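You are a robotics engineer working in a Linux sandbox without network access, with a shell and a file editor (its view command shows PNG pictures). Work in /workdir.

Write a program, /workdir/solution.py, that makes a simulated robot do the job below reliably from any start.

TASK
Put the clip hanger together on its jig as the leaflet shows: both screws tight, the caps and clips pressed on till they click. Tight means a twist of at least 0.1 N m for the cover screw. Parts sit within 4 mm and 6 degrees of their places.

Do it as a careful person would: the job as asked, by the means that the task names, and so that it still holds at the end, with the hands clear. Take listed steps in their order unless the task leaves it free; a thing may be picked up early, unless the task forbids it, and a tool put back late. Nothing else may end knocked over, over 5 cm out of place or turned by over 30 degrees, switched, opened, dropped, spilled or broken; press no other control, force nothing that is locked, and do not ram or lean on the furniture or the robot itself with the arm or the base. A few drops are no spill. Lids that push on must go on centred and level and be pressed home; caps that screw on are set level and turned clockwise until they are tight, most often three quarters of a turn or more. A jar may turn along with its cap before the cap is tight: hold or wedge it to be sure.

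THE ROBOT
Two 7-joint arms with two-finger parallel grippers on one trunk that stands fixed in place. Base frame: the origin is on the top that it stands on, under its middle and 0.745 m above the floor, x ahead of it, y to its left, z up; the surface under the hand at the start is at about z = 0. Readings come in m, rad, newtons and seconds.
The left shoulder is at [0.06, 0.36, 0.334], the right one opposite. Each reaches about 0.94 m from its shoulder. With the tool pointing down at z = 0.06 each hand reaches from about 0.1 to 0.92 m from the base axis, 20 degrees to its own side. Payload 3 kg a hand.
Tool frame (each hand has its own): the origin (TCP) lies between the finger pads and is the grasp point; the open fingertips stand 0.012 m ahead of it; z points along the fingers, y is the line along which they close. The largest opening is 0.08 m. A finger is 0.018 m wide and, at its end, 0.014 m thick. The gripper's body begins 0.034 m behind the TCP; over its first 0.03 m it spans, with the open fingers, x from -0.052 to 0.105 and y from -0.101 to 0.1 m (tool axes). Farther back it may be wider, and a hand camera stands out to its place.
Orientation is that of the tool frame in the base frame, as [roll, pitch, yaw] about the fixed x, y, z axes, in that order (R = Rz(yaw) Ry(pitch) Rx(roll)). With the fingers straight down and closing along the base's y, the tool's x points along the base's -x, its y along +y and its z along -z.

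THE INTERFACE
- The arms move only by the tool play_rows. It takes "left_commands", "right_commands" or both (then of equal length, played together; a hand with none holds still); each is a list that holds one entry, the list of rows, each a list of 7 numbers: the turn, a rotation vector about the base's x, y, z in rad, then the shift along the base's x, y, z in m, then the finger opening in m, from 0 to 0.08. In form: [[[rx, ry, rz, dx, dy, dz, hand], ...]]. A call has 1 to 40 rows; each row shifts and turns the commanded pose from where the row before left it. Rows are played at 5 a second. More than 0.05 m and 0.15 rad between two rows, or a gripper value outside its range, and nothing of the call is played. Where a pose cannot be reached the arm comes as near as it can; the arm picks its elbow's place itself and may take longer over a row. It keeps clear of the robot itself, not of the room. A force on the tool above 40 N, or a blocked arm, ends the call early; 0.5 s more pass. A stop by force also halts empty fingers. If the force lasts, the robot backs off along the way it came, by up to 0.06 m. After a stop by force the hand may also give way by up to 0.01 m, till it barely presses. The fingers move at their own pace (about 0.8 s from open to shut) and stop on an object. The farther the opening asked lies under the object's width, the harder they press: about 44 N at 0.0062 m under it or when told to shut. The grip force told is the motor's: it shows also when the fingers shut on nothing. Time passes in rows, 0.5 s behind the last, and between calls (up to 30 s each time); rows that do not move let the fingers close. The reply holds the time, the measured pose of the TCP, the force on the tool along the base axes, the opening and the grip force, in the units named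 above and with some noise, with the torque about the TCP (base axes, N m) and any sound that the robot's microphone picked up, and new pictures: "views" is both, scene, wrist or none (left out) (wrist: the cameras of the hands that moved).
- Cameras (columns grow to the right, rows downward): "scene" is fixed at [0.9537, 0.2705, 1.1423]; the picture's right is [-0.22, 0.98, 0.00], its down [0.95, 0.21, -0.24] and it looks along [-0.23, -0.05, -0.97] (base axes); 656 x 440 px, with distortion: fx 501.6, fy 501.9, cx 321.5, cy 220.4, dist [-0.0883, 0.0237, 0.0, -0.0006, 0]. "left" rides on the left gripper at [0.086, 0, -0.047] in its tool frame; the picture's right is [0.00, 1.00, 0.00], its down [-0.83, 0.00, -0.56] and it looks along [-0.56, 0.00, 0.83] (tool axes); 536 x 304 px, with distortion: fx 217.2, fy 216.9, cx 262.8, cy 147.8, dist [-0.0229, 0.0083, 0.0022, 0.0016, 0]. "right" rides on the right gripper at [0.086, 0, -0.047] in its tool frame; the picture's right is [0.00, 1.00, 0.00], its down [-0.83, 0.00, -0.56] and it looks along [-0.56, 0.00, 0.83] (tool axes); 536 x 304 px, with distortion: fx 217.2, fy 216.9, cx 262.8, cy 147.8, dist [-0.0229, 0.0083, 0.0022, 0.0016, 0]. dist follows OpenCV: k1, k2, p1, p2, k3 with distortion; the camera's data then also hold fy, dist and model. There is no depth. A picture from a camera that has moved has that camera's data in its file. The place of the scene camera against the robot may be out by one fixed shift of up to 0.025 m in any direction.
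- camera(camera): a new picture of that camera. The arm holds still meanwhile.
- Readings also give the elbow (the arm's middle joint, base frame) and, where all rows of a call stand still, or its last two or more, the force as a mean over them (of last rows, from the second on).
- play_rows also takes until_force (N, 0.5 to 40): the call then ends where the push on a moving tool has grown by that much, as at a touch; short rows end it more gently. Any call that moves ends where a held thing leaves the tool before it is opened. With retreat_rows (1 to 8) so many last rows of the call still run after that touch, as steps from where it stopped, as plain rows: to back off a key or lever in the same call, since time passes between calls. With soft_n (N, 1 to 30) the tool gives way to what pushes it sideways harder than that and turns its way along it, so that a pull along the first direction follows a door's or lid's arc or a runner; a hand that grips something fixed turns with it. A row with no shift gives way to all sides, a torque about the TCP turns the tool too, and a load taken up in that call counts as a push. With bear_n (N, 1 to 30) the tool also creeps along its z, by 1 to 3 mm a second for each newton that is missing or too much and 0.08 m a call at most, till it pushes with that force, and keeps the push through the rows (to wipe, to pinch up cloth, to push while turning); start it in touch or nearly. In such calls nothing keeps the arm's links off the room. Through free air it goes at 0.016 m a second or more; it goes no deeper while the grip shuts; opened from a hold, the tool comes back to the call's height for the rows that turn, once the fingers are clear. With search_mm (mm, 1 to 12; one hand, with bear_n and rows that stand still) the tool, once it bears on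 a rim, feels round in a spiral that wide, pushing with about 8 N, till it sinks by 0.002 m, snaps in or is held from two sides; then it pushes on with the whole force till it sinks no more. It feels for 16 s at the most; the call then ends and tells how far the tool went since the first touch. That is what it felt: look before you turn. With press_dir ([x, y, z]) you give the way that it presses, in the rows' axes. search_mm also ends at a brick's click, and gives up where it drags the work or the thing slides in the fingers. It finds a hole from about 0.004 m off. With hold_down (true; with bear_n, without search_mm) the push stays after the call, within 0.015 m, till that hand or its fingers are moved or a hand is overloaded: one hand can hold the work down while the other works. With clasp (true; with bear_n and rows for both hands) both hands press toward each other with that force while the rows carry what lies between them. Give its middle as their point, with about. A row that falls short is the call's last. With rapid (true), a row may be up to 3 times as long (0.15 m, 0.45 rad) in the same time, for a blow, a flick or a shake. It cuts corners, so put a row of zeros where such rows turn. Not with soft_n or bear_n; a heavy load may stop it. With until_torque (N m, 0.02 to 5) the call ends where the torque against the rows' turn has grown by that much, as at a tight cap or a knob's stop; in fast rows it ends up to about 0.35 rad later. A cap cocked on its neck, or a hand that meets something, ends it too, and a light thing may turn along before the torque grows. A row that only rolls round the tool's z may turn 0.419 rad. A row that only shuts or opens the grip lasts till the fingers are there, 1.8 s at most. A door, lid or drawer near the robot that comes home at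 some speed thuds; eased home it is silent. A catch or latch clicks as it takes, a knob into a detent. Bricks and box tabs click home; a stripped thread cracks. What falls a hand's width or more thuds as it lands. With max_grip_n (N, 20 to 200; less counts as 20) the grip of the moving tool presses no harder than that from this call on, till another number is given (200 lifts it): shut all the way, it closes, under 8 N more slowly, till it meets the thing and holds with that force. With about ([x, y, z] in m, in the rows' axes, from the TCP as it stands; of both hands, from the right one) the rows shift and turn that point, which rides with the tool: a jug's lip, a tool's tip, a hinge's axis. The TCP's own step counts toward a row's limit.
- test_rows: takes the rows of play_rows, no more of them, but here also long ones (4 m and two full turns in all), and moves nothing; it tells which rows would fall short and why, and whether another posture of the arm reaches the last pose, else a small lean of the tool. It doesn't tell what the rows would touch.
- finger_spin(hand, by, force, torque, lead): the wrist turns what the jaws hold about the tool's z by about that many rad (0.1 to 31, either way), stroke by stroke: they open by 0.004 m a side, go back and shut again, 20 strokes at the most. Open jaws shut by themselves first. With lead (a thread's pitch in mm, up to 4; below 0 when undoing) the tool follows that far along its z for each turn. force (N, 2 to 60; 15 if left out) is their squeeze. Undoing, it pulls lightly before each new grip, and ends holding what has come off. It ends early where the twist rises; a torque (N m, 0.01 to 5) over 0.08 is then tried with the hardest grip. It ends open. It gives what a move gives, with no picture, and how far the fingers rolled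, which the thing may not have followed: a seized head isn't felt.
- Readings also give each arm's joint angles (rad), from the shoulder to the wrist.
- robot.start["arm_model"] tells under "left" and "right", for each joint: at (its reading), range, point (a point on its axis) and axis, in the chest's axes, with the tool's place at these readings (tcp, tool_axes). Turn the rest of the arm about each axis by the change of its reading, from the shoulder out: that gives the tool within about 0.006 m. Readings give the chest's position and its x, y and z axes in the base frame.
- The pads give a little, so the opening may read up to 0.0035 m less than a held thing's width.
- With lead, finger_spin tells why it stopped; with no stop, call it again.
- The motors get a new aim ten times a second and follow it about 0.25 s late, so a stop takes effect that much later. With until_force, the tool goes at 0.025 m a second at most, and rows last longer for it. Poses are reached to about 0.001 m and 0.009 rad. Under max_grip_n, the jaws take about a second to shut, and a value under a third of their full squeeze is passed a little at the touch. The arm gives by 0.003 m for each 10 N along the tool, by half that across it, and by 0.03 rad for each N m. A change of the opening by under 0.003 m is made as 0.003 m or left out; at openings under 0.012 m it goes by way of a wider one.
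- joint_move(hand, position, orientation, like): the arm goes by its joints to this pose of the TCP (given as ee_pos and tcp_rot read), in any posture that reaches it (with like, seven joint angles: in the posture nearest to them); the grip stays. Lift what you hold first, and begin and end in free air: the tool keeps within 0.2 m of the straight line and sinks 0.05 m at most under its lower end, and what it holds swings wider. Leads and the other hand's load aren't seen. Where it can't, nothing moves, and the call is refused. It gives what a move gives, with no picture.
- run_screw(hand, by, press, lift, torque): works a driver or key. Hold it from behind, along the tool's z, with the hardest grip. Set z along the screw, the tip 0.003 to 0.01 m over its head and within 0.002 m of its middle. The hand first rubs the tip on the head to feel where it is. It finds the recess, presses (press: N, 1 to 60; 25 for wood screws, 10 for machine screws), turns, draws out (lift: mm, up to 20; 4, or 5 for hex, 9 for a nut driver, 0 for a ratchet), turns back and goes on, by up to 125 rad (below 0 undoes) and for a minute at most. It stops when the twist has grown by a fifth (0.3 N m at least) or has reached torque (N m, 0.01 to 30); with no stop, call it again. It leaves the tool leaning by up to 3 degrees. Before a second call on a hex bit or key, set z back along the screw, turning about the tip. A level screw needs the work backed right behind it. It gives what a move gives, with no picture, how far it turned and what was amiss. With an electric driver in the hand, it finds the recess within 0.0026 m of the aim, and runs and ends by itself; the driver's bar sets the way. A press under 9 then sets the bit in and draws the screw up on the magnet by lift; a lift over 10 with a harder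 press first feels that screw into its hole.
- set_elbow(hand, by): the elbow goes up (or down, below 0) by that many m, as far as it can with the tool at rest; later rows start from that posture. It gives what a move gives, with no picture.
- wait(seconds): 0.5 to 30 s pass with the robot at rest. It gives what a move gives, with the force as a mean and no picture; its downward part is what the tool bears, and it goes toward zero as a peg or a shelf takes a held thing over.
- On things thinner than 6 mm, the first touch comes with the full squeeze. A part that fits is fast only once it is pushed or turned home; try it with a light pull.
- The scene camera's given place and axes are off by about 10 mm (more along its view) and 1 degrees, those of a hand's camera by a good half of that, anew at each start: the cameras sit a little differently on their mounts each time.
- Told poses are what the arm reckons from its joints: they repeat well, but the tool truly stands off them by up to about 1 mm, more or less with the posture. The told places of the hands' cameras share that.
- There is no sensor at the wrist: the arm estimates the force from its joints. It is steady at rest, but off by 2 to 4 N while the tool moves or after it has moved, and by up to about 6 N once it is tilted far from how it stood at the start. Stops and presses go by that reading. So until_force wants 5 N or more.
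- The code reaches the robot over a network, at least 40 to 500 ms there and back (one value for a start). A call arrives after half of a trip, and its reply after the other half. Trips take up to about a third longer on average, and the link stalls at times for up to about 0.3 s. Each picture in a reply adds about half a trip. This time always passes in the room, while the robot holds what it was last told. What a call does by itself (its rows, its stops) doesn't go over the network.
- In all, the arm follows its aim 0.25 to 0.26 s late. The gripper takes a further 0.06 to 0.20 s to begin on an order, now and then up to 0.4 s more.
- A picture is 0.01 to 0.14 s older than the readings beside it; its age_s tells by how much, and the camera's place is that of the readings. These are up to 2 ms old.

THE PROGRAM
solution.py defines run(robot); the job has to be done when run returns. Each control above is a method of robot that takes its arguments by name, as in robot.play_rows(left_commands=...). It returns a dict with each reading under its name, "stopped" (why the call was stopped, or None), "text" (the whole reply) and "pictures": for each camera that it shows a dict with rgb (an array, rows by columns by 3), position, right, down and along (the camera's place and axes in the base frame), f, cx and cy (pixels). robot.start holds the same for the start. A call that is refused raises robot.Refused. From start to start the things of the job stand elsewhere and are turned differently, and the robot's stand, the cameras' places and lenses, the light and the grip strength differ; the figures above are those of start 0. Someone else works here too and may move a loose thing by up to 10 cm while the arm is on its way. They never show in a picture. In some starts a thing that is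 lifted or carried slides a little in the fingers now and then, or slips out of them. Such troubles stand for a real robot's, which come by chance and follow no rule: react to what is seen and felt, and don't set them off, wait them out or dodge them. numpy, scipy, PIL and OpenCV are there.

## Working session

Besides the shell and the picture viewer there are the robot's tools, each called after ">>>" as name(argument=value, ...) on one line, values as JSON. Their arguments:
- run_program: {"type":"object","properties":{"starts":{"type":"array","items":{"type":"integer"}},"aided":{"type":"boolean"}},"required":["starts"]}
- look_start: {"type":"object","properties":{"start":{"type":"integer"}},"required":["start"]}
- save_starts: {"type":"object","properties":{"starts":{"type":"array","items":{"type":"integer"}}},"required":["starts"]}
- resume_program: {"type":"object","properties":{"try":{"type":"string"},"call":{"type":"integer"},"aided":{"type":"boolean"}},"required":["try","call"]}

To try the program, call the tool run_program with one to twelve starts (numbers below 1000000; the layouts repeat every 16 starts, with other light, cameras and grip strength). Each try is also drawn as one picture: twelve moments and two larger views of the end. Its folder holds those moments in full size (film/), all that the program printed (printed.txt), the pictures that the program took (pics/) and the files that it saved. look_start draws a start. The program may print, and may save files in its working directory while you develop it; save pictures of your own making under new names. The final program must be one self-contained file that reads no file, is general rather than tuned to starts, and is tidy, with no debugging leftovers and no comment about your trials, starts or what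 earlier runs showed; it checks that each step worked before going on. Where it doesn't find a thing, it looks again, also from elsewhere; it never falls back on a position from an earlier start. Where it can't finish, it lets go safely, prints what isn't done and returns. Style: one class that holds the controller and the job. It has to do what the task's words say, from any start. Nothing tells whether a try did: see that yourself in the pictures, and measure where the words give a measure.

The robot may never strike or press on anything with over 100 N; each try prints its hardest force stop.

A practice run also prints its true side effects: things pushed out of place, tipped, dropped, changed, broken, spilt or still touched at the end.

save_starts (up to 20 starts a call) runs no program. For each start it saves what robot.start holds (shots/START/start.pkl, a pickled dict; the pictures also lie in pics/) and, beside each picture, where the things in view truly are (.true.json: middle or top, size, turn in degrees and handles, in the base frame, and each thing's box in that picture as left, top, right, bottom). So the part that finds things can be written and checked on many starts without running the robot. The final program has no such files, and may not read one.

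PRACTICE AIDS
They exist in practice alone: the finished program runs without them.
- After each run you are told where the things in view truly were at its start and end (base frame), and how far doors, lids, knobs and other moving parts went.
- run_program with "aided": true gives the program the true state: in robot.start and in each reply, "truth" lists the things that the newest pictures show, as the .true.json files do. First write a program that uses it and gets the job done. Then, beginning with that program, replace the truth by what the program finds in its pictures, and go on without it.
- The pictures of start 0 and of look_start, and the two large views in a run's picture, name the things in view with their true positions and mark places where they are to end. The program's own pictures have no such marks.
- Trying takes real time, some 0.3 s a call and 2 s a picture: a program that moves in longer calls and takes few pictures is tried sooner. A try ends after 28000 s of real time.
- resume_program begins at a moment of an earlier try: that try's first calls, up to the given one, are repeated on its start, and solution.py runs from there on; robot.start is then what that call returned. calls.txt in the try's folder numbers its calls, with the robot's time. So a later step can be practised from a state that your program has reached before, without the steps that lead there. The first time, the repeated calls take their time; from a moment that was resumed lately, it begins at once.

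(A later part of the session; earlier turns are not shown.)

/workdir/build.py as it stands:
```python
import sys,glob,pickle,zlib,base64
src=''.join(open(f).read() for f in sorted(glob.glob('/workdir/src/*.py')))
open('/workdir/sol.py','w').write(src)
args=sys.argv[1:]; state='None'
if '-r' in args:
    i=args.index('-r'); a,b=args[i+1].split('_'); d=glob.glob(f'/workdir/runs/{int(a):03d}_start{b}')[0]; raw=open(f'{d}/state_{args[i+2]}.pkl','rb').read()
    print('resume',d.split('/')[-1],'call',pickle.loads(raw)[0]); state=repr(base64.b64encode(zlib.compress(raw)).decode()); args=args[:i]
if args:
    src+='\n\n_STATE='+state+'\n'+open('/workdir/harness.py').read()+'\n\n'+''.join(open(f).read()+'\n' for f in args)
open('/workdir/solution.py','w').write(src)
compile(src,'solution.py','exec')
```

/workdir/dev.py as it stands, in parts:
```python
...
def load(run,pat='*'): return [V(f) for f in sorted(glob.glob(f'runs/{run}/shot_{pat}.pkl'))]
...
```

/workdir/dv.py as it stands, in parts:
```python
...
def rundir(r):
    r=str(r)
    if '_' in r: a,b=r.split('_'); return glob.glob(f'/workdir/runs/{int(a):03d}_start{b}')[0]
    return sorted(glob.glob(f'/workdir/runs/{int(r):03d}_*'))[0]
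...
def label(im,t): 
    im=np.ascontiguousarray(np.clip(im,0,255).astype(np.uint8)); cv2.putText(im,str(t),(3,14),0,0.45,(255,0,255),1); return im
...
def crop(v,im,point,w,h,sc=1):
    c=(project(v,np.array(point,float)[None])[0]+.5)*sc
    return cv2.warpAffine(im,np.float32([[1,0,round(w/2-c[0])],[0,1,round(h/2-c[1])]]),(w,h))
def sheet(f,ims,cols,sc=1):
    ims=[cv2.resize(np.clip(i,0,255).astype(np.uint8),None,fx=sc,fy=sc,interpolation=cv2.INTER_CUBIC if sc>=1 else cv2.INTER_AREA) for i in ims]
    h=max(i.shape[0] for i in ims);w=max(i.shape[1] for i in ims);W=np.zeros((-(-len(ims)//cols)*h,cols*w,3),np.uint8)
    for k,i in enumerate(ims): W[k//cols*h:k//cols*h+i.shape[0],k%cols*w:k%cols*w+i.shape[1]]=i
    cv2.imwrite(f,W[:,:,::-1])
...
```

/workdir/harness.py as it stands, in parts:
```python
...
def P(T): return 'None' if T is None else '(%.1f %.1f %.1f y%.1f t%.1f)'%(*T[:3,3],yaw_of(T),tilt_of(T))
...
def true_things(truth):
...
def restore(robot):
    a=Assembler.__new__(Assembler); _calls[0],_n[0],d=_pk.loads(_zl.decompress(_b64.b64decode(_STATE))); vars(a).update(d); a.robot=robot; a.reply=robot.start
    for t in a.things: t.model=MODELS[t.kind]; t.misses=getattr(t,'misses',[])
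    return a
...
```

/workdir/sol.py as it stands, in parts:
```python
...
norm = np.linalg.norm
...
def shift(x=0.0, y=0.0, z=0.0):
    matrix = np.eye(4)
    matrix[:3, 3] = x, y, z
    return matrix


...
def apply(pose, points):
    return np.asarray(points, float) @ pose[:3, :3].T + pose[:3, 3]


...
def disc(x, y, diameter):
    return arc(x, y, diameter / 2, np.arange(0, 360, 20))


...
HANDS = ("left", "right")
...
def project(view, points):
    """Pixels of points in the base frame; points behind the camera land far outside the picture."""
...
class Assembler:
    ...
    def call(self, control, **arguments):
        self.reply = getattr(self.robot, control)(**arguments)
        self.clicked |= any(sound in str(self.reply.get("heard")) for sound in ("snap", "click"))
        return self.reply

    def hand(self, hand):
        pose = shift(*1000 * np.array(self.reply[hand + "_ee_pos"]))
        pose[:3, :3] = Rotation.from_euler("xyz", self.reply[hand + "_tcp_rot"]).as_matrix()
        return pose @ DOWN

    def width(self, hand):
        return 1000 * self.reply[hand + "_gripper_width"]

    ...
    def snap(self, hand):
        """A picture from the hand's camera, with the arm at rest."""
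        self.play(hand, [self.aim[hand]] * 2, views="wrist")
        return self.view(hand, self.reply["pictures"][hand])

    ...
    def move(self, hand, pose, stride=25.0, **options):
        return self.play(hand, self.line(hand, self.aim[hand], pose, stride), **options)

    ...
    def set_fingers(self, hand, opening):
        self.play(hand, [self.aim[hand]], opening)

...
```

```bash
cd /workdir; cat src/i_fit.py src/j_job.py; cat harness.py; cat an.py; cat lg.sh ls.sh
```

```text
    # ------------------------------------------------------------ fitting parts

    def work(self):
        return [self.jig] + [thing for thing in self.things if thing.fitted]

    def part(self, kind):
        return next(thing for thing in self.work() if thing.kind == kind)

    def layer(self, view, thing, heights):
        """What fit needs to find those edges of a thing that nothing hides."""
        edges = carried(thing.pose, thing.model.edges)
        rays = unit(view.pose[:3, 3] - edges[:, :3])
        starts = edges[:, :3] + edges[:, 3:6] * 0.7 + (0, 0, 1.5)
        points = starts[:, None] + rays[:, None] * np.arange(0, 70, 1.5)[:, None]
        free = np.all(self.height_at(heights, points) < points[..., 2], axis=1)
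        return view, view.rgb @ TINTS.get(thing.kind, RED), thing.model.edges[free]

    def locate(self, view, things):
        """The move that takes these things from where they are noted to where the view shows them."""
        heights = self.heights(self.lying())
        layers = [(view, image, carried(inv(self.jig.pose) @ thing.pose, edges)) for thing in things
                  if thing.model.edges is not None for _, image, edges in [self.layer(view, thing, heights)] if len(edges)]
        pose, share = fit(layers, self.jig.pose, (2, 2, 1, 0.3, 0.3, 0.5), (4, 2.5, 1.5))
        return pose @ inv(self.jig.pose)

    def measure_held(self, hand, view):
        """Notes how a long part lies in the hand, in which it may have slid down and tipped."""
        held = self.held[hand]
        layers = [(view, image, carried(held.pose, edges))
                  for _, image, edges in layers_of(view, held.thing.kind, view.hand @ held.pose)]
        trials = [(0.55, held.pose)]
        for slides in ([(0, 0)], [(z, pitch) for z in (-2, -5, -8) for pitch in (-4, 0, 4)]):
            for z, pitch in slides:
                for reaches in ((4, 2, 1.5), (7, 4, 2, 1.5)):
                    pose, share = fit(layers, view.hand @ shift(z=z) @ spin(y=pitch), (2, 1, 1.5, 0.5, 3, 1), reaches)
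                    slide = norm(gap(np.eye(4), inv(view.hand) @ pose) / (1, 1, 4, 1, 2, 1))
                    pose = inv(view.hand) @ pose @ held.pose
                    if slide < 6 and apply(pose, held.thing.model.skin)[:, 2].max() > -TIP:
                        trials.append((share - 0.03 * slide, pose))
            if best_of(trials)[0] > 0.65:
                break
        _, held.pose = best_of(trials)
        held.thing.pose = view.hand @ held.pose

    def aim_at(self, hand, seat):
        """The hand's pose that puts its part on the seat, by a picture that shows both."""
        view = self.snap(hand)
        if self.held[hand].thing.model.size > 100:
            self.measure_held(hand, view)
        seen = self.locate(masked(view, [self.held[hand].thing], 2), self.work()) @ seat
        return frame(*seen[:2, 3], seat[2, 3], yaw_of(seen)) @ inv(self.held[hand].pose)

    def settle(self, hand, goal):
        """Comes down to the goal, always from the same side because the joints stick, and makes good what is amiss."""
        out = unit(np.r_[goal[:2, 3] - self.shoulder(hand)[:2], 0])
        aside = np.r_[-3 * out[1], 3 * out[0], 10, 1.5 * out[:2], 2]
        target = goal
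        for _ in range(2):
            self.play(hand, self.line(hand, self.aim[hand], nudge(target, aside))
                      + [nudge(target, share * aside) for share in (1, 0.6, 0.3, 0.1, 0, 0)])
            error = gap(self.hand(hand), goal)
            if norm(error[:2]) < 0.45 and norm(error[3:5]) < 0.4 and abs(error[5]) < 0.25:
                break
            target = nudge(self.aim[hand], error)

    def lower(self, hand, goal, beyond, force=7.0):
        """Goes straight down till it touches; returns how far the hand then is above the goal."""
        drop = self.hand(hand)[2, 3] - goal[2, 3] + beyond
        touched = self.move(hand, shift(z=-drop) @ self.aim[hand], 1.2, until_force=force)
        height = self.hand(hand)[2, 3] - goal[2, 3]
        if touched:
            self.ease(hand)
        return height

    def feel(self, hand, goal, reach=3.0, force=10.0):
        """Feels round for the way down; returns how far the hand then is above the goal."""
        self.play(hand, [self.aim[hand]] * 2, bear_n=force, search_mm=reach, press_dir=[0, 0, -1])
        self.aim[hand] = self.hand(hand)
        return self.hand(hand)[2, 3] - goal[2, 3]

    def insert(self, hand, seat, depth):
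        """Lowers the held part onto its seat, whose guides it meets that far above; returns whether it is there."""
        for _ in range(3):
            if not self.carry(hand, shift(z=depth + 25) @ seat @ inv(self.held[hand].pose)):
                return False
            goal = self.aim_at(hand, seat)
            self.move(hand, shift(z=depth + 6) @ goal)
            goal = self.aim_at(hand, seat)
            self.settle(hand, shift(z=depth + 3) @ goal)
            height = self.lower(hand, goal, 4)
            for _ in range(2):
                if height > 2 and not self.clicked:
                    height = self.feel(hand, goal)
            held = self.held[hand]
            astray = drift(apply(held.pose, held.thing.model.skin), self.hand(hand), goal)
            if self.clicked or height < max(depth / 3, 2.5) and astray < 6:
                return True
            self.move(hand, shift(z=depth + 6) @ goal, 5)
        return False

    def press(self, hand, slant):
        """Pushes down ever harder, and toward the hook by the share slant of that, till it clicks."""
        rest, start, total = self.force(hand) * (1, 1, 0), self.hand(hand), np.zeros(3)
        for _ in range(24):
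            force = self.force(hand) - rest
            step = np.r_[(force[:2] + slant * max(force[2], 0) * self.jig.pose[:2, 1]) / 8, -1.2]
            if self.clicked or norm(self.force(hand)) > 37:
                break
            if self.play(hand, [shift(*step) @ self.aim[hand]] * 2):
                return self.ease(hand)
            total += step
        self.move(hand, shift(*-total) @ shift(z=gap(start, self.hand(hand))[2]) @ self.aim[hand], 3)
        self.aim[hand] = self.hand(hand)

    def review(self, hand, point):
        """Looks at this point of the work and notes where its parts lie now; returns the view."""
        x, y, z = apply(inv(self.jig.pose), point)
        view, = self.look_on_jig(hand, x / 2, y / 2, 170, z=z)
        view.pose = inv(self.locate(view, [self.jig])) @ view.pose
        heights = self.heights(self.lying())
        for thing in self.work()[1:]:
            if thing.model.edges is not None:
                layer = self.layer(view, thing, heights)
                if len(layer[2]) > 12:
                    thing.pose, _ = fit([layer], thing.pose, LEVEL, (4, 2.5, 1.5))
        return view

    def check(self, hand, thing, seat):
        """Looks whether the part lies on its seat."""
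        thing.pose, thing.fitted = seat, True
        view = self.review(hand, apply(seat, thing.model.middle))
        pose, share = fit([self.layer(view, thing, self.heights(self.lying()))], thing.pose, LEVEL, (4, 2.5, 1.5))
        thing.fitted = share > (0.4 if thing.kind == "bar" else 0.55) and drift(thing.model.skin, pose, seat) < 4.5
        return thing.fitted

    def touch(self, hand, point, opening):
        """Lowers the fingertips onto what stands up to 10 mm above the point; returns how high that is."""
        goal = frame(*point, self.bearing(hand, shift(*point))) @ shift(z=TIP)
        self.travel(hand, shift(z=22) @ goal, opening)
        self.settle(hand, shift(z=13) @ goal)
        return self.lower(hand, goal, 3, 6)

    def straddle(self, hand, top):
        """Takes the closed fingers from the top of a screw's head, at this height, to its two sides."""
        self.move(hand, shift(z=3) @ self.aim[hand])
        self.set_fingers(hand, 20)
        self.move(hand, shift(z=top + TIP - 3.2 - self.aim[hand][2, 3]) @ self.aim[hand], 2)

    def lift_off(self, hand):
        self.set_fingers(hand, 20)
        self.move(hand, shift(z=12) @ self.aim[hand], 6)

    def run_down(self, hand, thing, seat):
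        """Turns the screw that is set in its hole till its head is on the cover; returns whether it is."""
        self.let_go(hand, 6)
        point = (*seat[:2, 3], self.part("cover").pose[2, 3] + 5)
        thing.pose, thing.fitted = seat, True
        cover = self.touch(hand, point, 22)
        self.lift_off(hand)
        head, limit = self.touch(hand, point, 0) - cover, 10.4
        while cover < 2.5 and 4.5 < head < limit:
            self.straddle(hand, point[2] + cover + head)
            self.call("finger_spin", hand=hand, by=min(2 * np.pi * (head - 3.5), 19), force=20, torque=0.08, lead=1)
            self.aim[hand] = self.hand(hand)
            self.lift_off(hand)
            self.unwind(hand)
            head, limit = self.touch(hand, point, 0) - cover, head - 0.4
        self.move(hand, shift(z=12) @ self.aim[hand], 6)
        thing.fitted = cover < 2.5 and 3 < head < 5
        thing.pose = shift(*point) @ (shift(z=-11) if thing.fitted else LYING)
        return thing.fitted

    def tighten(self, hand, screw):
        """Turns a screw that is run down, with the hardest grip, till it has twice resisted from the start of a stroke."""
        point, firm = apply(screw.pose, (0, 0, 11)), 0
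        for _ in range(3):
            self.straddle(hand, point[2] + self.touch(hand, point, 0))
            start = self.aim[hand]
            for _ in range(4):
                self.move(hand, start @ spin(z=50))
                self.set_fingers(hand, 0)
                gripped = abs(self.width(hand) - 10) < 2.5
                if gripped:
                    firm += "torque" in str(self.move(hand, start @ spin(z=15), until_torque=0.13))
                    self.move(hand, start @ spin(z=-60), until_torque=0.35)
                self.set_fingers(hand, 20)
                if firm >= 2 or not gripped:
                    break
            self.lift_off(hand)
            if firm >= 2:
                return
        raise RuntimeError("a screw did not get tight")

    def leave(self, hand, thing, seat):
        """Lets go of a part that only has to lie on its seat; returns whether it does."""
        self.let_go(hand, 6)
        return self.check(hand, thing, seat)

    def snap_on(self, hand, thing, seat):
        """Presses the held part on, with the fingertips if the grip won't do; returns whether it clicked home."""
        top, slant = ((0, 1, 14), 0.3) if thing.kind == "clip" else ((0, 0, 15.5), 0)
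        self.press(hand, slant)
        self.let_go(hand, 6)
        if not self.clicked and self.check(hand, thing, seat):
            self.touch(hand, apply(seat, top), 0)
            self.press(hand, slant / 2)
            self.move(hand, shift(z=20) @ self.aim[hand], 6)
        thing.fitted = self.clicked and self.check(hand, thing, shift(z=-2) @ seat)
        return thing.fitted

    # ------------------------------------------------------------ the job

    def studs(self):
        """Where the studs of the hanger's arms stand, by the side that they are on."""
        return {side: apply(self.part(kind).pose, (side * STUD[0], STUD[1], 14))
                for side, kind in ((1, "right arm"), (-1, "left arm"))}

    def place_of(self, kind, side):
        """The pose in which a part comes to rest on the work, before it is screwed or pressed home."""
        if kind == "yoke":
            return self.jig.pose @ shift(z=PLATE_TOP)
        if kind == "cap":
            return shift(*self.studs()[side][:2], 44)
        if kind == "clip":
            return level(self.part("bar").pose) @ shift(side * 85, -27, 2)
        if kind == "bar":
            right, left = self.studs().values()
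            return frame(*(right + left) / 2, np.degrees(np.arctan2(*(right - left)[1::-1])))
        yoke, facing = self.part("yoke").pose, yaw_of(self.jig.pose)
        middle = frame(*yoke[:2, 3], 0, facing + wrap(2 * (yaw_of(yoke) - facing)) / 2)
        return middle @ {"cover": shift(z=30), "screw": shift(side * 24, 0, 31.2)}.get(kind, shift(z=16))

    def fit_part(self, kind, side, depth):
        """Takes a part, fits it and makes sure that it sits; if not, takes it again."""
        finish = {"screw": self.run_down, "cap": self.snap_on, "clip": self.snap_on}.get(kind, self.leave)
        for _ in range(5):
            place = self.place_of(kind, side)
            seats = [place @ spin(z=yaw) for yaw in range(0, 360, max(MODELS[kind].turn, 30))]
            hand, seat = self.take(kind, seats)
            thing, self.clicked = self.held[hand].thing, False
            if self.insert(hand, seat, depth):
                if finish(hand, thing, seat):
                    return
            elif self.held[hand]:
                self.ferry(hand, seats)
        raise RuntimeError(f"the {kind} could not be fitted")

    def tighten_screws(self):
        for screw in self.work():
            if screw.kind == "screw":
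                self.tighten(self.nearest(screw.pose), screw)
        self.review(self.nearest(self.jig.pose), apply(self.jig.pose, (0, -60, 30)))

    def withdraw(self):
        """Lays down whatever is still held and takes both hands away from the work."""
        for hand in HANDS:
            if self.held[hand]:
                self.ferry(hand, [self.jig.pose])
            if self.held[hand]:
                self.lower(hand, shift(z=-self.hand(hand)[2, 3]) @ self.hand(hand), 0)
                self.let_go(hand)
            self.park(hand)

    def assemble(self):
        to_do = list(STEPS)
        try:
            self.prepare()
            while to_do:
                name, part = to_do[0]
                if part:
                    self.fit_part(*part)
                else:
                    self.tighten_screws()
                to_do.pop(0)
        except (RuntimeError, self.robot.Refused) as error:
            print(f"Stopped: {error}. Not done: {', '.join(name for name, _ in to_do)}.")
        else:
            print("The clip hanger is put together.")
        self.withdraw()


def run(robot):
    Assembler(robot).assemble()
import pickle as _pk, base64 as _b64, zlib as _zl, sys as _sys, traceback as _tb
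_n=[0]; _tag=['']; _calls=[0]; _seen={}
_view=Assembler.view
def _who():
    f=_sys._getframe(2)
    while f and f.f_code.co_name in('snap','play','move','look','look_on_jig','<listcomp>','_logged','w'): f=f.f_back
    return f.f_code.co_name.replace('_','')
def _logged(self,camera,picture):
    v=_view(self,camera,picture); _n[0]+=1
    d=dict(vars(v)); d['rgb']=picture['rgb']; d['maps']=None; d['clear']=d['clear'].astype(np.uint8); d['truth']=self.reply.get('truth'); d['time']=self.reply.get('time_s'); d['call']=_calls[0]
    d['things']=[(t.kind,t.pose.copy(),t.fitted) for t in self.things]; d['held']={h:(x.thing.kind,x.pose.copy()) for h,x in self.held.items() if x}
    _pk.dump(d,open(f'view_{_n[0]:03d}_{_who()}{_tag[0]}.pkl','wb')); v.number=_n[0]
    return v
Assembler.view=_logged
_call=Assembler.call
_log=open('log.txt','w') if 'DV' not in globals() else None
def L(*a): print(*a,file=_log,flush=True)
def _counted(self,control,**k):
    r=_call(self,control,**k); _calls[0]+=1
    h=k.get('hand') or ('left' if 'left_commands' in k else 'right')
    o=' '.join(f'{x[:7]}={S(y)}' for x,y in k.items() if 'commands' not in x and x!='hand')
    odd={x:y for x,y in r.items() if not x.startswith(('left_','right_','chest','stopped in')) and 'joints allow' not in x and x not in('text','pictures','truth','time_s','stopped','stops so far') and not x.startswith('hardest')}
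    L('   #%d %.0fs %s %s %s'%(_calls[0],r['time_s'],_who(),h[0],'' if control=='play_rows' else control),o or '',P(self.hand(h)),'w%.1f'%self.width(h),'F',np.round(r[h+'_contact_force'],0),'q%.1f/%d'%(r[h+'_joint angles'][2],1000*r[h+'_elbow'][2]),(r['stopped'] or '').replace('the force on the tool changed by as much as was asked','TOUCH').replace('it sank and bears again, or is held from two sides','SANK').split('; the commanded')[0].replace('stopped in ',''),odd or '')
    return r
Assembler.call=_counted
np.set_printoptions(suppress=True)
def P(T): return 'None' if T is None else '(%.1f %.1f %.1f y%.1f t%.1f)'%(*T[:3,3],yaw_of(T),tilt_of(T))
_KIND={'pinned yoke':('yoke',(0,0,11.5)),'brass hook':('hook',(0,43.5,7)),'left hanger arm':('left arm',(-96.5,-28.5,16.5)),'right hanger arm':('right arm',(96.5,-28.5,16.5)),
 'yoke cover':('cover',(0,0,2.5)),'cranked trouser bar':('bar',(0,-12.5,7.5)),'cover screw':('screw',(0,0,7.5)),'domed cap':('cap',(0,0,8)),'trouser clip':('clip',(0,-10,7)),
 'fittings board':('board',(0,0,9)),'leaflet':('leaflet',(0,96,132.5)),'stubby screwdriver':('screwdriver',None)}
def true_things(truth):
    if isinstance(truth,dict): truth=truth['things']
    out=[]
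    for t in truth or []:
        if t['name'] not in _KIND: continue
        k,c=_KIND[t['name']]; p=1000*np.array(t['centre'])
        T=frame(p[0],p[1],0) if c is None else frame(*p,t['yaw'])@shift(*-np.array(c))
        out.append((k,T,p,t))
    return out
def ERR(a,kind,pose):
    c=apply(pose,_KIND2[kind]); o=[x for x in true_things(a.reply.get('truth')) if x[0]==kind]
    if not o: return ''
    k,T,p,t=min(o,key=lambda x:norm(x[2]-c)); turn=MODELS[kind].turn
    return 'err %s yaw %.1f tilt %s'%((c-p).round(1),(yaw_of(pose)-t['yaw']+turn/2)%turn-turn/2,t['tilt'])
_KIND2={k:c or (0,0,52) for k,c in _KIND.values()}
def save(a,name):
    d={k:v for k,v in vars(a).items() if k not in('robot','reply')}; ms=[t.model for t in a.things]
    for t in a.things: t.model=None
    _pk.dump((_calls[0],_n[0],d),open(f'state_{name}.pkl','wb')); L('STATE',name,_calls[0])
    for t,m in zip(a.things,ms): t.model=m
def restore(robot):
    a=Assembler.__new__(Assembler); _calls[0],_n[0],d=_pk.loads(_zl.decompress(_b64.b64decode(_STATE))); vars(a).update(d); a.robot=robot; a.reply=robot.start
    for t in a.things: t.model=MODELS[t.kind]; t.misses=getattr(t,'misses',[])
    return a
def trace(name,show=None,owner=None):
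    f=getattr(Assembler,name)
    def w(self,*x,**k):
        r=f(self,*x,**k); L(name,*(S(y) for y in x),'->',S(r),show(self,r,*x) if show else ''); return r
    setattr(Assembler,name,w)
def S(y):
    if isinstance(y,np.ndarray): return P(y) if y.shape==(4,4) else str(y.round(1)) if y.size<8 else 'arr'
    if isinstance(y,(list,tuple)): return '['+' '.join(S(z) for z in y[:6])+']'
    if isinstance(y,SimpleNamespace): return y.kind+P(y.pose) if hasattr(y,'kind') else 'v%s'%y.number if hasattr(y,'number') else '{'+' '.join(k+'='+S(v) for k,v in vars(y).items() if k not in('grip','play','suits','width'))+'}'
    return '%.2f'%y if isinstance(y,(float,np.floating)) else str(y)
def TX(r): return ' | '.join(l for l in r['text'].split('\n') if not l.startswith(('right_','chest','left_joint','left_elbow','left_ee','left_tcp','truth')))
def TR(a,name):
    t=a.reply.get('truth') or []
    if isinstance(t,dict): t=t['things']
    return [x for x in t if x['name']==name]
_s=spot
def spot(views,kind,*x):
    r=_s(views,kind,*x); L('  spot',kind,'%.2f'%r[0],P(r[1])); return r
_f=fit
def fit(layers,pose,spread,reaches):
    r=_f(layers,pose,spread,reaches)
    if reaches[-1]==1.5: L('  fit',_who(),[len(l[2]) for l in layers],'%.2f'%r[1],gap(np.eye(4),inv(pose)@r[0]).round(2))
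    return r
trace('measure',lambda a,r,t,p,v:ERR(a,t.kind,r[1]))
for _x in('inspect','pick','find_again','put_down','lower','feel','aim_at','insert','take','seek'): trace(_x)
trace('check',lambda a,r,h,t,s:t.kind+str(gap(np.eye(4),inv(s)@t.pose).round(1)))
import sys,re,glob
for d in sorted(glob.glob('/workdir/runs/%03d_*'%int(sys.argv[1]))):
    if len(sys.argv)>2 and d.split('start')[1] not in sys.argv[2:]: continue
    o=[]; n=0; low=999
    for l in open(d+'/log.txt'):
        m=re.match(r'\s+#(\d+) \d+s (\w+)',l)
        if m:
            n=int(m[1]); w=m[2]
            for p,t in(('left the tool','SLIP'),('leant','LEANT'),('blocked','BLOCKED'),('force on the tool (was|rose|exceeded|went)|over 40|above 40','FORCE'),('stretched','STRETCH'),('joint . at its end','JOINT'),('meet the','MEET'),('thud','THUD'),('crack','CRACK')):
                if re.search(p,l) and w!='raiseelbow': o.append('%s@%d'%(t,n))
            if 'snap' in l and 'heard' in l: o.append('snap%s'%re.search(r'F \[.*?(\S+)\]',l)[1])
            continue
        if l.startswith('STEP'): o.append('|'+l.split()[1][:5].replace('screw','s')+l.strip()[-1]*l.strip()[-1].isdigit()+'@%d'%n)
        elif l.startswith('inspect') and '-> []' in l: o.append('unseen@%d'%n)
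        elif re.match('(pick|insert|check|run_down|snap_on) ',l) and '-> False' in l: o.append('no%s@%d'%(l.split()[0],n))
        elif l.startswith('find_again'): o.append('again')
        elif l.startswith('survey') and o: o.append('survey')
        elif l.startswith('ferry'): o.append('f')
        elif l.startswith('feel'): o.append('~%.0f'%float(l.split('-> ')[1].split()[0]))
        elif l.startswith('lower') and l.split(' -> ')[0].split()[-1]=='4': 
            h=float(l.split('-> ')[1].split()[0]); o.append('v%.0f'%h) if abs(h)>1.5 else 0
    s=' '.join(o)
    print(d.split('start')[1],n,s[:int(__import__('os').environ.get('W',520))])
#!/bin/bash
# lg.sh RUN_START [from-pattern] [n] [exclude] [width]   (exclude 'q' = only traces, no calls)
d=$(ls -d /workdir/runs/$(printf %03d ${1%_*})_start${1#*_})
x="${4:-spot|  fit|raiseelbow|travel|settle|ease |setfing}"
[ "$x" = q ] && x='^  '
sed -n "/${2:-.}/,\$p" $d/log.txt | grep -vE "$x" | sed -E 's/ +/ /g; s/row [0-9]+ \((left|right) hand\): //; s/views=wrist //; s/until_//g; s/\.00//g; s/, approached as far as the arm can//; s/.(stops so far|hardest press)[^}]*//' | cut -c1-${5:-170} | head -${3:-60}
#!/bin/bash
# ls.sh RUN_START from to : one short token per call
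d=$(ls -d /workdir/runs/$(printf %03d ${1%_*})_start${1#*_})
python3 - $d/log.txt $2 $3 <<'P'
import sys,re
o=[];last=None
for l in open(sys.argv[1]):
    l=re.sub(r"'stops so far[^}]*|\{'the (left|right) tool went.*",'',l).replace('{}','')
    m=re.match(r'\s+#(\d+) \d+s (\w+) (\w) .*?\((\S+) (\S+) (\S+) y(\S+) t(\S+)\) w(\S+) F \[.*?\](?: q\S+)?(.*)',l)
    if not m or not int(sys.argv[2])<=int(m[1])<=int(sys.argv[3]): continue
    if m[2] in('travel','raiseelbow','settle','ease','setfingers','aimat','liftoff','straddle','park') and not re.search('blocked|left the|above',m[10]): continue
    k=m[2]+m[3]; t='%d,%d,%.1f/%d/%d'%tuple(float(m[i]) for i in range(4,9))+('!'+re.sub(r'row \d+ \(\w+ hand\): ','',m[10]).strip()[:22] if m[10].strip() else '')
    if k==last:
        if m[2] in('survey','press','tighten','calibrate'): continue
        o.append(t)
    else: o.append('| #%s %s %s'%(m[1],k,t))
    last=k
print(' '.join(o))
P
```

```bash
cd /workdir; W=900 python3 an.py 36 227 228 229 232 237; ls runs/036_start228 | grep -v view_ | head -30; ls runs/036_start228/film
```

```text
227 837 |yoke@95 f |hook@136 f |right@173 v18 ~-1 |lefta@198 SLIP@210 noinsert@212 |cover@246 f LEANT@273 |s1@290 SLIP@306 f f LEANT@340 BLOCKED@340 LEANT@341 BLOCKED@341 nopick@343 LEANT@353 BLOCKED@353 nopick@355 |s2@414 f v3 ~-1 |tight@504 |bar@547 |cap11@568 v6 ~0 snap27. nocheck@603 nosnap_on@603 v3 ~-1 nosnap_on@667 nocheck@707 nosnap_on@707 nosnap_on@766 v3 ~-1 nosnap_on@836
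228 747 |yoke@94 f |hook@131 f SLIP@158 noinsert@160 |right@181 |lefta@207 f v14 ~1 |cover@247 SLIP@257 noinsert@259 f |s1@307 f norun_down@382 unseen@387 survey again unseen@471 survey again unseen@515 survey again unseen@595 survey again unseen@675 again unseen@683 again unseen@691 again unseen@699 again unseen@709 again unseen@724 again unseen@732 again unseen@740 again
229 1127 |yoke@104 f |hook@140 f |right@175 v18 ~1 |lefta@202 f v19 ~1 |cover@240 SLIP@251 noinsert@253 unseen@257 survey again survey survey survey survey survey survey survey
232 917 |yoke@101 f |hook@137 f SLIP@171 noinsert@173 SLIP@187 noinsert@189 |right@214 |lefta@237 f |cover@280 |s1@304 f |s2@392 f norun_down@453 unseen@458 survey again unseen@505 survey again unseen@547 survey again unseen@587 survey again unseen@627 survey again unseen@669 survey again unseen@709 survey again unseen@750 again unseen@758 survey again unseen@798 survey again unseen@841 survey again unseen@882 survey again
237 653 |yoke@95 f |hook@133 f |right@166 f |lefta@201 |cover@233 |s1@259 f |s2@340 f |tight@424 |bar@472 |cap11@495 v4 ~-0 snap25. |cap22@535 LEANT@546 snap17. |clip11@573 snap22. |clip22@617 snap18.
calls.txt
film
film.png
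log.txt
pics
printed.txt
solution.py
state_cover.pkl
state_hook.pkl
state_leftarm.pkl
state_prep.pkl
state_rightarm.pkl
state_yoke.pkl
00_0s.png
01_63s.png
02_98s.png
03_170s.png
04_316s.png
05_438s.png
06_671s.png
07_877s.png
08_1091s.png
09_1362s.png
10_1589s.png
11_1884s.png
```

```bash
cd /workdir; grep -n "" runs/036_start228/log.txt | sed -n '/#352 /,/#383 /p' | grep -vE "spot|  fit|raiseelbow" | sed -E 's/^[0-9]+: +//; s/ +/ /g' | cut -c1-230
```

```text
#352 842s settle l (661.7 204.0 57.0 y-60.4 t29.1) w9.5 F [ 0. 2. -0.] q0.2/544 
#353 844s settle l (661.8 202.2 57.1 y-60.2 t29.1) w9.5 F [-1. 0. 2.] q0.2/544 
#354 847s lower l until_f=7.00 (662.0 201.8 50.1 y-60.2 t29.1) w9.5 F [ 0. 3. -1.] q0.2/538 row 10 (left hand): TOUCH 
#355 848s ease l (662.0 201.8 50.1 y-60.2 t29.1) w9.5 F [ 0. 3. -1.] q0.2/538 
730:lower left (661.6 202.5 49.6 y-60.1 t29.0) 4 -> 0.45 
731:insert left (665.7 195.0 31.2 y-60.1 t0.0) 4.50 -> True 
#356 849s setfingers l (662.0 201.8 50.1 y-60.2 t29.1) w15.6 F [-1. 2. -2.] q0.2/538 
#357 850s letgo l (661.1 202.1 79.7 y-60.2 t29.1) w15.6 F [ 0. 2. -1.] q0.2/558 
#358 854s travel l (665.4 194.7 68.7 y-15.0 t0.1) w21.7 F [-0. 1. 1.] q-0.4/533 
#360 857s settle l (665.9 194.6 59.9 y-15.0 t0.1) w21.7 F [-0. 0. 0.] q-0.3/533 
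#361 860s settle l (665.7 194.8 59.8 y-15.3 t0.4) w21.7 F [0. 0. 1.] q-0.3/533 
#362 863s lower l until_f=6 (665.2 195.7 47.5 y-15.3 t0.4) w21.7 F [-2. 0. 2.] q-0.3/526 row 14 (left hand): TOUCH 
#363 864s ease l (665.1 195.6 48.4 y-15.3 t0.4) w21.7 F [-2. 0. 1.] q-0.3/527 
740:lower left (665.7 195.0 47.0 y-15.2 t0.0) 3 6 -> 0.50 
741:touch left [665.71 195.00 35.00] 22 -> 0.50 
#364 865s setfingers l (665.1 195.6 48.3 y-15.3 t0.4) w21.7 F [-2. 0. 1.] q-0.3/527 
#365 866s liftoff l (665.3 195.0 60.1 y-15.3 t0.4) w21.7 F [-1. -1. -0.] q-0.3/533 
#366 868s travel l (666.2 194.2 69.0 y-15.3 t0.2) w0.0 F [1. 2. 0.] q-0.3/537 
#367 870s settle l (665.5 194.2 59.7 y-15.2 t0.2) w0.0 F [-0. 0. 0.] q-0.3/532 
#368 872s settle l (666.1 195.2 60.3 y-15.2 t0.1) w0.0 F [ 1. -0. 0.] q-0.3/532 
#369 874s lower l until_f=6 (666.6 195.1 57.6 y-15.2 t0.1) w0.0 F [-1. -1. 2.] q-0.3/532 row 6 (left hand): TOUCH 
#370 875s ease l (666.3 195.0 58.5 y-15.2 t0.1) w0.0 F [-2. -0. 2.] q-0.3/532 
749:lower left (665.7 195.0 47.0 y-15.2 t0.0) 3 6 -> 10.60 
750:touch left [665.71 195.00 35.00] 0 -> 10.60 
#371 876s straddle l (666.6 195.1 60.6 y-15.2 t0.1) w0.0 F [-1. 1. 2.] q-0.3/532 
#372 877s setfingers l (666.6 195.1 60.7 y-15.2 t0.1) w20.1 F [-1. 1. 2.] q-0.3/532 
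#373 879s straddle l (666.4 195.2 54.4 y-15.2 t0.1) w20.1 F [ 0. -2. 1.] q-0.3/530 
#374 934s rundown l finger_spin by=19 force=20 torque=0.08 lead=1 (664.5 195.0 51.5 y-56.5 t1.0) w0.0 F [-0. 0. 2.] q0.1/532 the grip shut on nothing {'fingers rolled': 13.265, 'strokes': 5}
#375 935s setfingers l (664.5 195.0 51.4 y-56.5 t1.0) w20.1 F [-0. 0. 2.] q0.1/532 
#376 936s liftoff l (664.7 194.9 63.5 y-56.5 t1.0) w20.1 F [1. 2. 1.] q0.1/538 
#377 938s unwind l (664.9 195.1 63.7 y-19.6 t1.1) w20.1 F [-1. -2. 0.] q-0.0/539 
#378 939s travel l (665.5 194.8 68.7 y-15.0 t0.1) w0.0 F [1. 0. 0.] q-0.0/542 
#379 942s settle l (665.1 195.2 60.0 y-14.9 t0.2) w0.0 F [-1. -1. 1.] q-0.0/538 
#380 944s settle l (666.5 194.1 59.8 y-15.7 t0.4) w0.0 F [-0. 0. 0.] q-0.0/536 
#381 947s lower l until_f=6 (666.7 194.4 47.1 y-15.7 t0.3) w0.0 F [ 1. -1. 5.] q-0.0/530 
762:lower left (665.7 195.0 47.0 y-15.2 t0.0) 3 6 -> 0.10 
763:touch left [665.71 195.00 35.00] 0 -> 0.10 
#382 949s rundown l (666.4 194.6 56.9 y-15.7 t0.4) w0.0 F [1. 0. 2.] q-0.0/534 
765:run_down left screw(658.5 195.0 37.2 y0.0 t74.0) (665.7 195.0 31.2 y-60.1 t0.0) -> False 
#383 953s travel l (704.3 184.6 62.7 y-15.3 t19.8) w80.2 F [ 1. -0. 1.] q-0.0/458 
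```

```bash
cd /workdir; sed -n '/#432 /,/#454 /p' runs/036_start232/log.txt | grep -vE "spot|  fit|raiseelbow" | sed -E 's/ +/ /g' | cut -c1-200; cat dv.py
```

```text
 #432 1040s insert l (660.0 152.7 60.6 y-60.1 t28.8) w9.5 F [ 0. 0. -2.] q0.2/540 
 #433 1041s aimat l views=wrist (659.7 152.7 60.4 y-60.1 t28.8) w9.5 F [ 0. 0. -2.] q0.2/540 
aim_at left (664.6 146.6 31.2 y-60.2 t0.0) -> (660.1 152.2 50.2 y-60.2 t29.0) 
 #434 1043s settle l (660.5 152.8 56.9 y-60.4 t28.8) w9.5 F [-0. 0. -0.] q0.2/537 
 #435 1045s settle l (659.8 151.7 58.2 y-60.0 t28.9) w9.5 F [-1. 0. -1.] q0.3/539 
 #436 1048s lower l until_f=7.00 (660.3 151.9 49.8 y-60.0 t28.9) w9.5 F [-0. 0. 1.] q0.3/533 row 10 (left hand): TOUCH 
 #437 1049s ease l (660.2 151.8 49.8 y-60.0 t28.9) w9.5 F [-0. 0. 1.] q0.3/533 
lower left (660.1 152.2 50.2 y-60.2 t29.0) 4 -> -0.41 
insert left (664.6 146.6 31.2 y-60.2 t0.0) 4.50 -> True 
 #438 1050s setfingers l (660.2 151.8 49.8 y-60.0 t28.9) w15.6 F [-0. 1. -0.] q0.3/533 
 #439 1051s letgo l (659.8 151.7 80.1 y-60.0 t28.9) w15.6 F [ 1. -0. -2.] q0.2/552 
 #440 1054s travel l (664.3 146.0 69.2 y-19.7 t0.4) w21.6 F [-1. 1. -1.] q-0.4/526 
 #442 1058s settle l (664.1 146.0 60.2 y-19.6 t0.4) w21.6 F [-1. -0. -1.] q-0.3/526 
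 #443 1060s settle l (664.9 146.6 60.2 y-19.5 t0.6) w21.6 F [-0. -0. -1.] q-0.3/525 
 #444 1063s lower l until_f=6 (665.0 147.2 47.6 y-19.5 t0.6) w21.4 F [-0. -0. 0.] q-0.3/517 row 14 (left hand): TOUCH 
 #445 1064s ease l (664.9 147.1 47.7 y-19.5 t0.6) w21.4 F [-1. -0. 0.] q-0.3/517 
lower left (664.6 146.6 47.0 y-19.4 t0.0) 3 6 -> 0.60 
touch left [664.59 146.65 35.00] 22 -> 0.60 
 #446 1064s setfingers l (664.9 147.1 47.7 y-19.5 t0.6) w21.6 F [-0. -1. -0.] q-0.3/517 
 #447 1066s liftoff l (665.2 146.6 59.5 y-19.5 t0.6) w21.6 F [-0. -2. -0.] q-0.3/524 
 #448 1067s travel l (664.9 146.7 69.0 y-19.5 t0.4) w0.0 F [ 0. -2. -0.] q-0.3/531 
 #449 1069s settle l (664.9 146.7 60.1 y-19.2 t0.5) w0.0 F [-2. -0. 1.] q-0.3/526 
 #450 1071s settle l (664.3 145.9 59.4 y-19.6 t0.3) w0.0 F [-1. -0. -0.] q-0.3/526 
 #451 1074s lower l until_f=6 (664.6 145.9 47.7 y-19.6 t0.4) w0.0 F [-0. 0. -0.] q-0.2/517 row 13 (left hand): TOUCH 
 #452 1075s ease l (664.6 145.9 47.7 y-19.6 t0.4) w0.0 F [-0. 0. -1.] q-0.2/517 
lower left (664.6 146.6 47.0 y-19.4 t0.0) 3 6 -> 0.70 
touch left [664.59 146.65 35.00] 0 -> 0.70 
 #453 1076s rundown l (664.2 145.7 59.5 y-19.6 t0.4) w0.0 F [-0. -1. -1.] q-0.3/526 
run_down left screw(657.4 146.6 37.2 y0.0 t74.0) (664.6 146.6 31.2 y-60.2 t0.0) -> False 
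 #454 1080s travel l (702.2 133.2 61.5 y-19.9 t19.9) w79.9 F [ 1. -0. -1.] q-0.2/439 
import pickle,glob,sys,time,os
exec(open('/workdir/sol.py').read())
exec('import pickle as _pk\ndef P'+open('/workdir/harness.py').read().split('def P',1)[1].split('_s=spot')[0])
def rundir(r):
    r=str(r)
    if '_' in r: a,b=r.split('_'); return glob.glob(f'/workdir/runs/{int(a):03d}_start{b}')[0]
    return sorted(glob.glob(f'/workdir/runs/{int(r):03d}_*'))[0]
def lv(f,mount=None):
    d=pickle.load(open(f,'rb')); v=SimpleNamespace(**d); v.raw=v.rgb; v.rgb=v.rgb.astype(np.float32); v.clear=v.clear.astype(np.float32); v.maps=colours(v.rgb,v.cast); v.name=f.split('view_')[-1][:-4]
    if mount: v.pose=v.told@mount[v.camera]
    return v
def views(r,pat='*',cal=True):
    d=rundir(r); m=pickle.load(open(d+'/cal.pkl','rb'))[1] if cal and os.path.exists(d+'/cal.pkl') else None
    return [lv(f,m) for f in sorted(glob.glob(f'{d}/view_{pat}.pkl'))]
def seen(r): return pickle.load(open(rundir(r)+'/seen.pkl','rb'))
def jigof(r): return pickle.load(open(rundir(r)+'/cal.pkl','rb'))[0]
TH=Assembler.thing
def state(r,name):
    a=Assembler.__new__(Assembler); vars(a).update(pickle.load(open(rundir(r)+f'/state_{name}.pkl','rb'))[2])
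    for t in a.things: t.model=MODELS[t.kind]; t.misses=[]
    return a
SURVEYS=['8_16','8_18','9_19','9_23','9_25','9_27','9_29']
def label(im,t): 
    im=np.ascontiguousarray(np.clip(im,0,255).astype(np.uint8)); cv2.putText(im,str(t),(3,14),0,0.45,(255,0,255),1); return im
def draw(v,kind,T,sc=1,col=(255,0,255),im=None,edges=None):
    if im is None: im=cv2.resize(v.raw,None,fx=sc,fy=sc,interpolation=cv2.INTER_CUBIC)
    for p in project(v,apply(T,((MODELS[kind].edges if MODELS[kind].edges is not None else silhouette(v,MODELS[kind],T)) if edges is None else edges)[:,:3])): cv2.circle(im,tuple(np.int32(np.clip(((p+.5)*sc-.5)*8,-1e6,1e6))),4,col,-1,cv2.LINE_AA,3)
    return im
def crop(v,im,point,w,h,sc=1):
    c=(project(v,np.array(point,float)[None])[0]+.5)*sc
    return cv2.warpAffine(im,np.float32([[1,0,round(w/2-c[0])],[0,1,round(h/2-c[1])]]),(w,h))
def sheet(f,ims,cols,sc=1):
    ims=[cv2.resize(np.clip(i,0,255).astype(np.uint8),None,fx=sc,fy=sc,interpolation=cv2.INTER_CUBIC if sc>=1 else cv2.INTER_AREA) for i in ims]
    h=max(i.shape[0] for i in ims);w=max(i.shape[1] for i in ims);W=np.zeros((-(-len(ims)//cols)*h,cols*w,3),np.uint8)
    for k,i in enumerate(ims): W[k//cols*h:k//cols*h+i.shape[0],k%cols*w:k%cols*w+i.shape[1]]=i
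    cv2.imwrite(f,W[:,:,::-1])
if __name__=='__main__' and sys.argv[0].endswith('dv.py'):
    r=sys.argv[1]; cols=int(sys.argv[2]); sc=float(sys.argv[3])
    vs=[v for q in r.split(',') for p in sys.argv[4:] for v in views(q,p)]
    sheet('/workdir/v/a.png',[label(v.raw.copy(),v.name) for v in vs],cols,sc)
def rebuild(r,v,st='prep'):
    a=state(r,st); a.things=[TH(k,T) for k,T,f in v.things]
    for t,(k,T,f) in zip(a.things,v.things): t.fitted=f
    a.jig=[t for t in a.things if t.kind=='jig'][0]; a.held=dict.fromkeys(HANDS); a.reply={'truth':v.truth}
    for h,(k,T) in v.held.items(): a.held[h]=SimpleNamespace(thing=min((t for t in a.things if t.kind==k and not t.fitted),key=lambda t:norm(t.pose[:3,3]-v.hand[:3,3])),pose=T,width=v.width)
    return a
def at(r,call): return [v for v in (lv(f) for f in sorted(glob.glob(rundir(r)+'/view_*.pkl')) if pickle.load(open(f,'rb'))['call']==call)][0]
def L(*a): pass
```

```bash
cd /workdir; cat > t30.py <<'E'
exec(open('dv.py').read())
ims=[]
for r in ['36_228','36_232','36_237','36_226']:
    fs=sorted(glob.glob(rundir(r)+'/view_*aimat.pkl'))
    vs=[v for v in (pickle.load(open(f,'rb')) for f in fs) if any(k=='screw' for k,T in v['held'].values())]
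    for d in vs[1::2]:
        v=SimpleNamespace(**d); v.raw=v.rgb
        h,(k,T)=list(v.held.items())[0]
        P_=v.hand@T; im=cv2.resize(v.raw,None,fx=6,fy=6,interpolation=cv2.INTER_CUBIC)
        e=np.vstack([np.array([(x,y,z) for x,y in disc(0,0,d_)]) for d_,z in((4.4,0),(11,11),(11,15))])
        for p in project(v,apply(P_,e)): cv2.circle(im,tuple(np.int32(((p+.5)*6-.5)*8)),5,(255,0,255),-1,cv2.LINE_AA,3)
        tr=[x for x in true_things(v.truth) if x[0]=='screw']
        if tr:
            t=min(tr,key=lambda x:norm(x[2]-P_[:3,3])); print(r,d['call'],'model centre',apply(P_,(0,0,7.5)).round(1),'true',t[2].round(1),t[3]['tilt'],t[3].get('yaw'))
        ims.append(label(crop(v,im,apply(P_,(0,0,5)),330,330,6),r+' %d'%d['call']))
sheet('v/a.png',ims,4)
E
python3 t30.py
```

```text
36_228 351 model centre [666.3 195.9  49.8] true [666. 195.  50.] 3 136.0
36_232 347 model centre [665.1 195.9  48.1] true [665. 196.  47.] 1 99.0
36_232 433 model centre [663.6 146.   48.9] true [664. 145.  49.] 5 135.0
36_237 296 model centre [664.9 194.2  48.9] true [665. 194.  49.] 3 -137.0
36_237 380 model centre [665.2 144.9  48. ] true [665. 145.  47.] 0 104.0
36_226 370 model centre [664.3 194.7  47.8] true [665. 195.  49.] 2 -137.0
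36_226 466 model centre [665.8 145.8  49.5] true [666. 146.  50.] 2 -47.0
```

View /workdir/v/a.png

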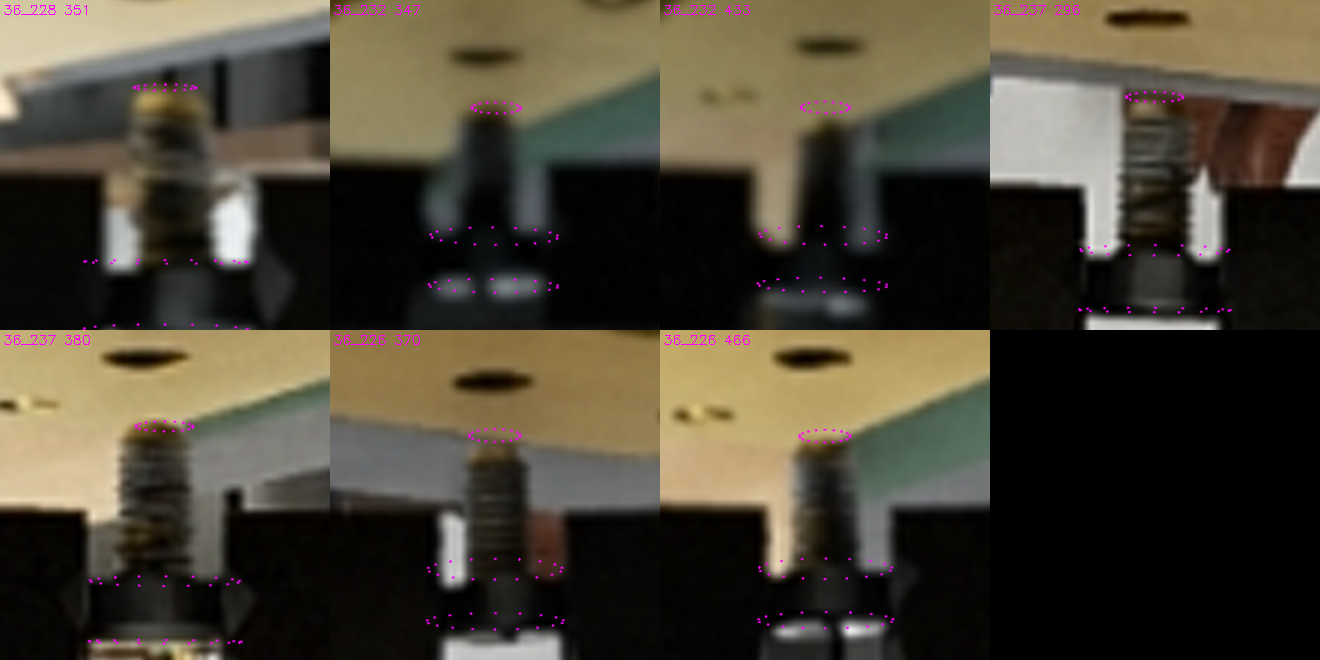

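```bash
cd /workdir; cat > x_scr.py <<'E'
def run(robot):
    a=restore(robot); h='left'; a.aim={x:a.hand(x) for x in HANDS}; a.opening[h]=0
    def show(tag):
        v=a.snap(h)
        for k,T,p,t in true_things(a.reply.get('truth')):
            if k=='screw' and abs(p[0]-665)<90 and abs(p[1]-170)<90: print(tag,p.round(1),t['tilt'],t['yaw'],P(a.hand(h)),'w%.1f'%a.width(h))
    show('held')
    a.set_fingers(h,15.5); show('open')
    for dz in (3,4,23):
        a.move(h,shift(z=dz)@a.aim[h],10); show('up%d'%dz)
E
python3 build.py x_scr.py -r 36_228 cover
```

```text
resume 036_start228 call 307
```

>>> resume_program(try="036_start228", call=355, aided=true)

```text
start 228: the program ran to its end; ended at 860 s after 9 calls; force stops 0; side effects: none; picture: runs/037_start228/film.png
truly, at the start (base frame, m): pinned yoke middle [0.788, -0.081, 0.012], turned 18.0 degrees; brass hook middle [0.603, -0.342, 0.005], turned -151.0 degrees; left hanger arm middle [0.824, 0.091, 0.017], turned -94.0 degrees; right hanger arm middle [0.723, 0.436, 0.017], turned 14.0 degrees; yoke cover middle [0.585, -0.165, 0.021], turned -180.0 degrees; cranked trouser bar middle [0.65, 0.52, 0.008], turned 180.0 degrees; cover screw middle [0.582, -0.06, 0.004], turned -54.0 degrees; cover screw middle [0.684, -0.159, 0.012], turned -58.0 degrees; domed cap middle [0.687, -0.065, 0.008], turned -89.0 degrees; trouser clip middle [0.359, 0.377, 0.007], turned -28.0 degrees; domed cap middle [0.596, 0.418, 0.008], turned 148.0 degrees; trouser clip middle [0.719, 0.703, 0.007], turned 59.0 degrees; fittings board middle [0.667, -0.205, 0.009], turned 90.0 degrees; stubby screwdriver middle [0.667, 0.601, 0.052], turned -65.0 degrees; screwdriver stand middle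 [0.667, 0.603, 0.019], turned 119.0 degrees; leaflet middle [0.308, 0.056, 0.133], turned 88.0 degrees
truly, at the end (base frame, m): pinned yoke middle [0.665, 0.17, 0.024], turned 90.0 degrees; brass hook middle [0.621, 0.17, 0.023], turned 91.0 degrees; left hanger arm middle [0.694, 0.074, 0.033], turned 90.0 degrees; right hanger arm middle [0.694, 0.267, 0.033], turned 90.0 degrees; yoke cover middle [0.666, 0.17, 0.033], turned -90.0 degrees; cranked trouser bar middle [0.65, 0.52, 0.008], turned 180.0 degrees; cover screw middle [0.665, 0.194, 0.036], turned -68.0 degrees; cover screw middle [0.685, -0.159, 0.012], turned -18.0 degrees; domed cap middle [0.687, -0.065, 0.008], turned -89.0 degrees; trouser clip middle [0.359, 0.377, 0.007], turned -28.0 degrees; domed cap middle [0.596, 0.418, 0.008], turned 148.0 degrees; trouser clip middle [0.719, 0.703, 0.007], turned 59.0 degrees; leaflet middle [0.308, 0.056, 0.133], turned 88.0 degrees; stubby screwdriver middle [0.667, 0.601, 0.052], turned -65.0 degrees; screwdriver stand middle [0.667, 0.603, 0.019], turned 119.0 degrees; fittings board middle [0.667, -0.205, 0.009], turned 90.0 degrees
held [666. 194.  39.] 2 136.0 (662.0 201.7 50.1 y-60.3 t29.1) w9.5
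open [665. 194.  36.] 0 -68.0 (662.0 201.7 50.1 y-60.3 t29.1) w15.6
up3 [665. 194.  36.] 0 -68.0 (661.7 201.8 52.8 y-60.3 t29.1) w15.6
up4 [665. 194.  36.] 0 -68.0 (661.7 201.8 56.8 y-60.3 t29.1) w15.6
up23 [665. 194.  36.] 0 -68.0 (661.4 202.0 79.8 y-60.3 t29.1) w15.6
```

```bash
cd /workdir; cat > x_scr.py <<'E'
def run(robot):
    a=restore(robot); h='left'; a.aim={x:a.hand(x) for x in HANDS}; a.opening[h]=a.width(h)
    def show(tag):
        v=a.snap(h)
        for k,T,p,t in true_things(a.reply.get('truth')):
            if k=='screw' and abs(p[0]-665)<90 and abs(p[1]-170)<90: print(tag,p.round(1),t['tilt'],t['yaw'],P(a.hand(h)),'w%.1f'%a.width(h))
    show('now')
    for i in range(5):
        r=a.call("finger_spin", hand=h, by=3, force=20, torque=0.08, lead=1); a.aim[h]=a.hand(h); a.opening[h]=a.width(h)
        print(r['stopped'],r.get('fingers rolled')); show('spun')
E
python3 build.py x_scr.py -r 36_228 cover
```

```text
resume 036_start228 call 307
```

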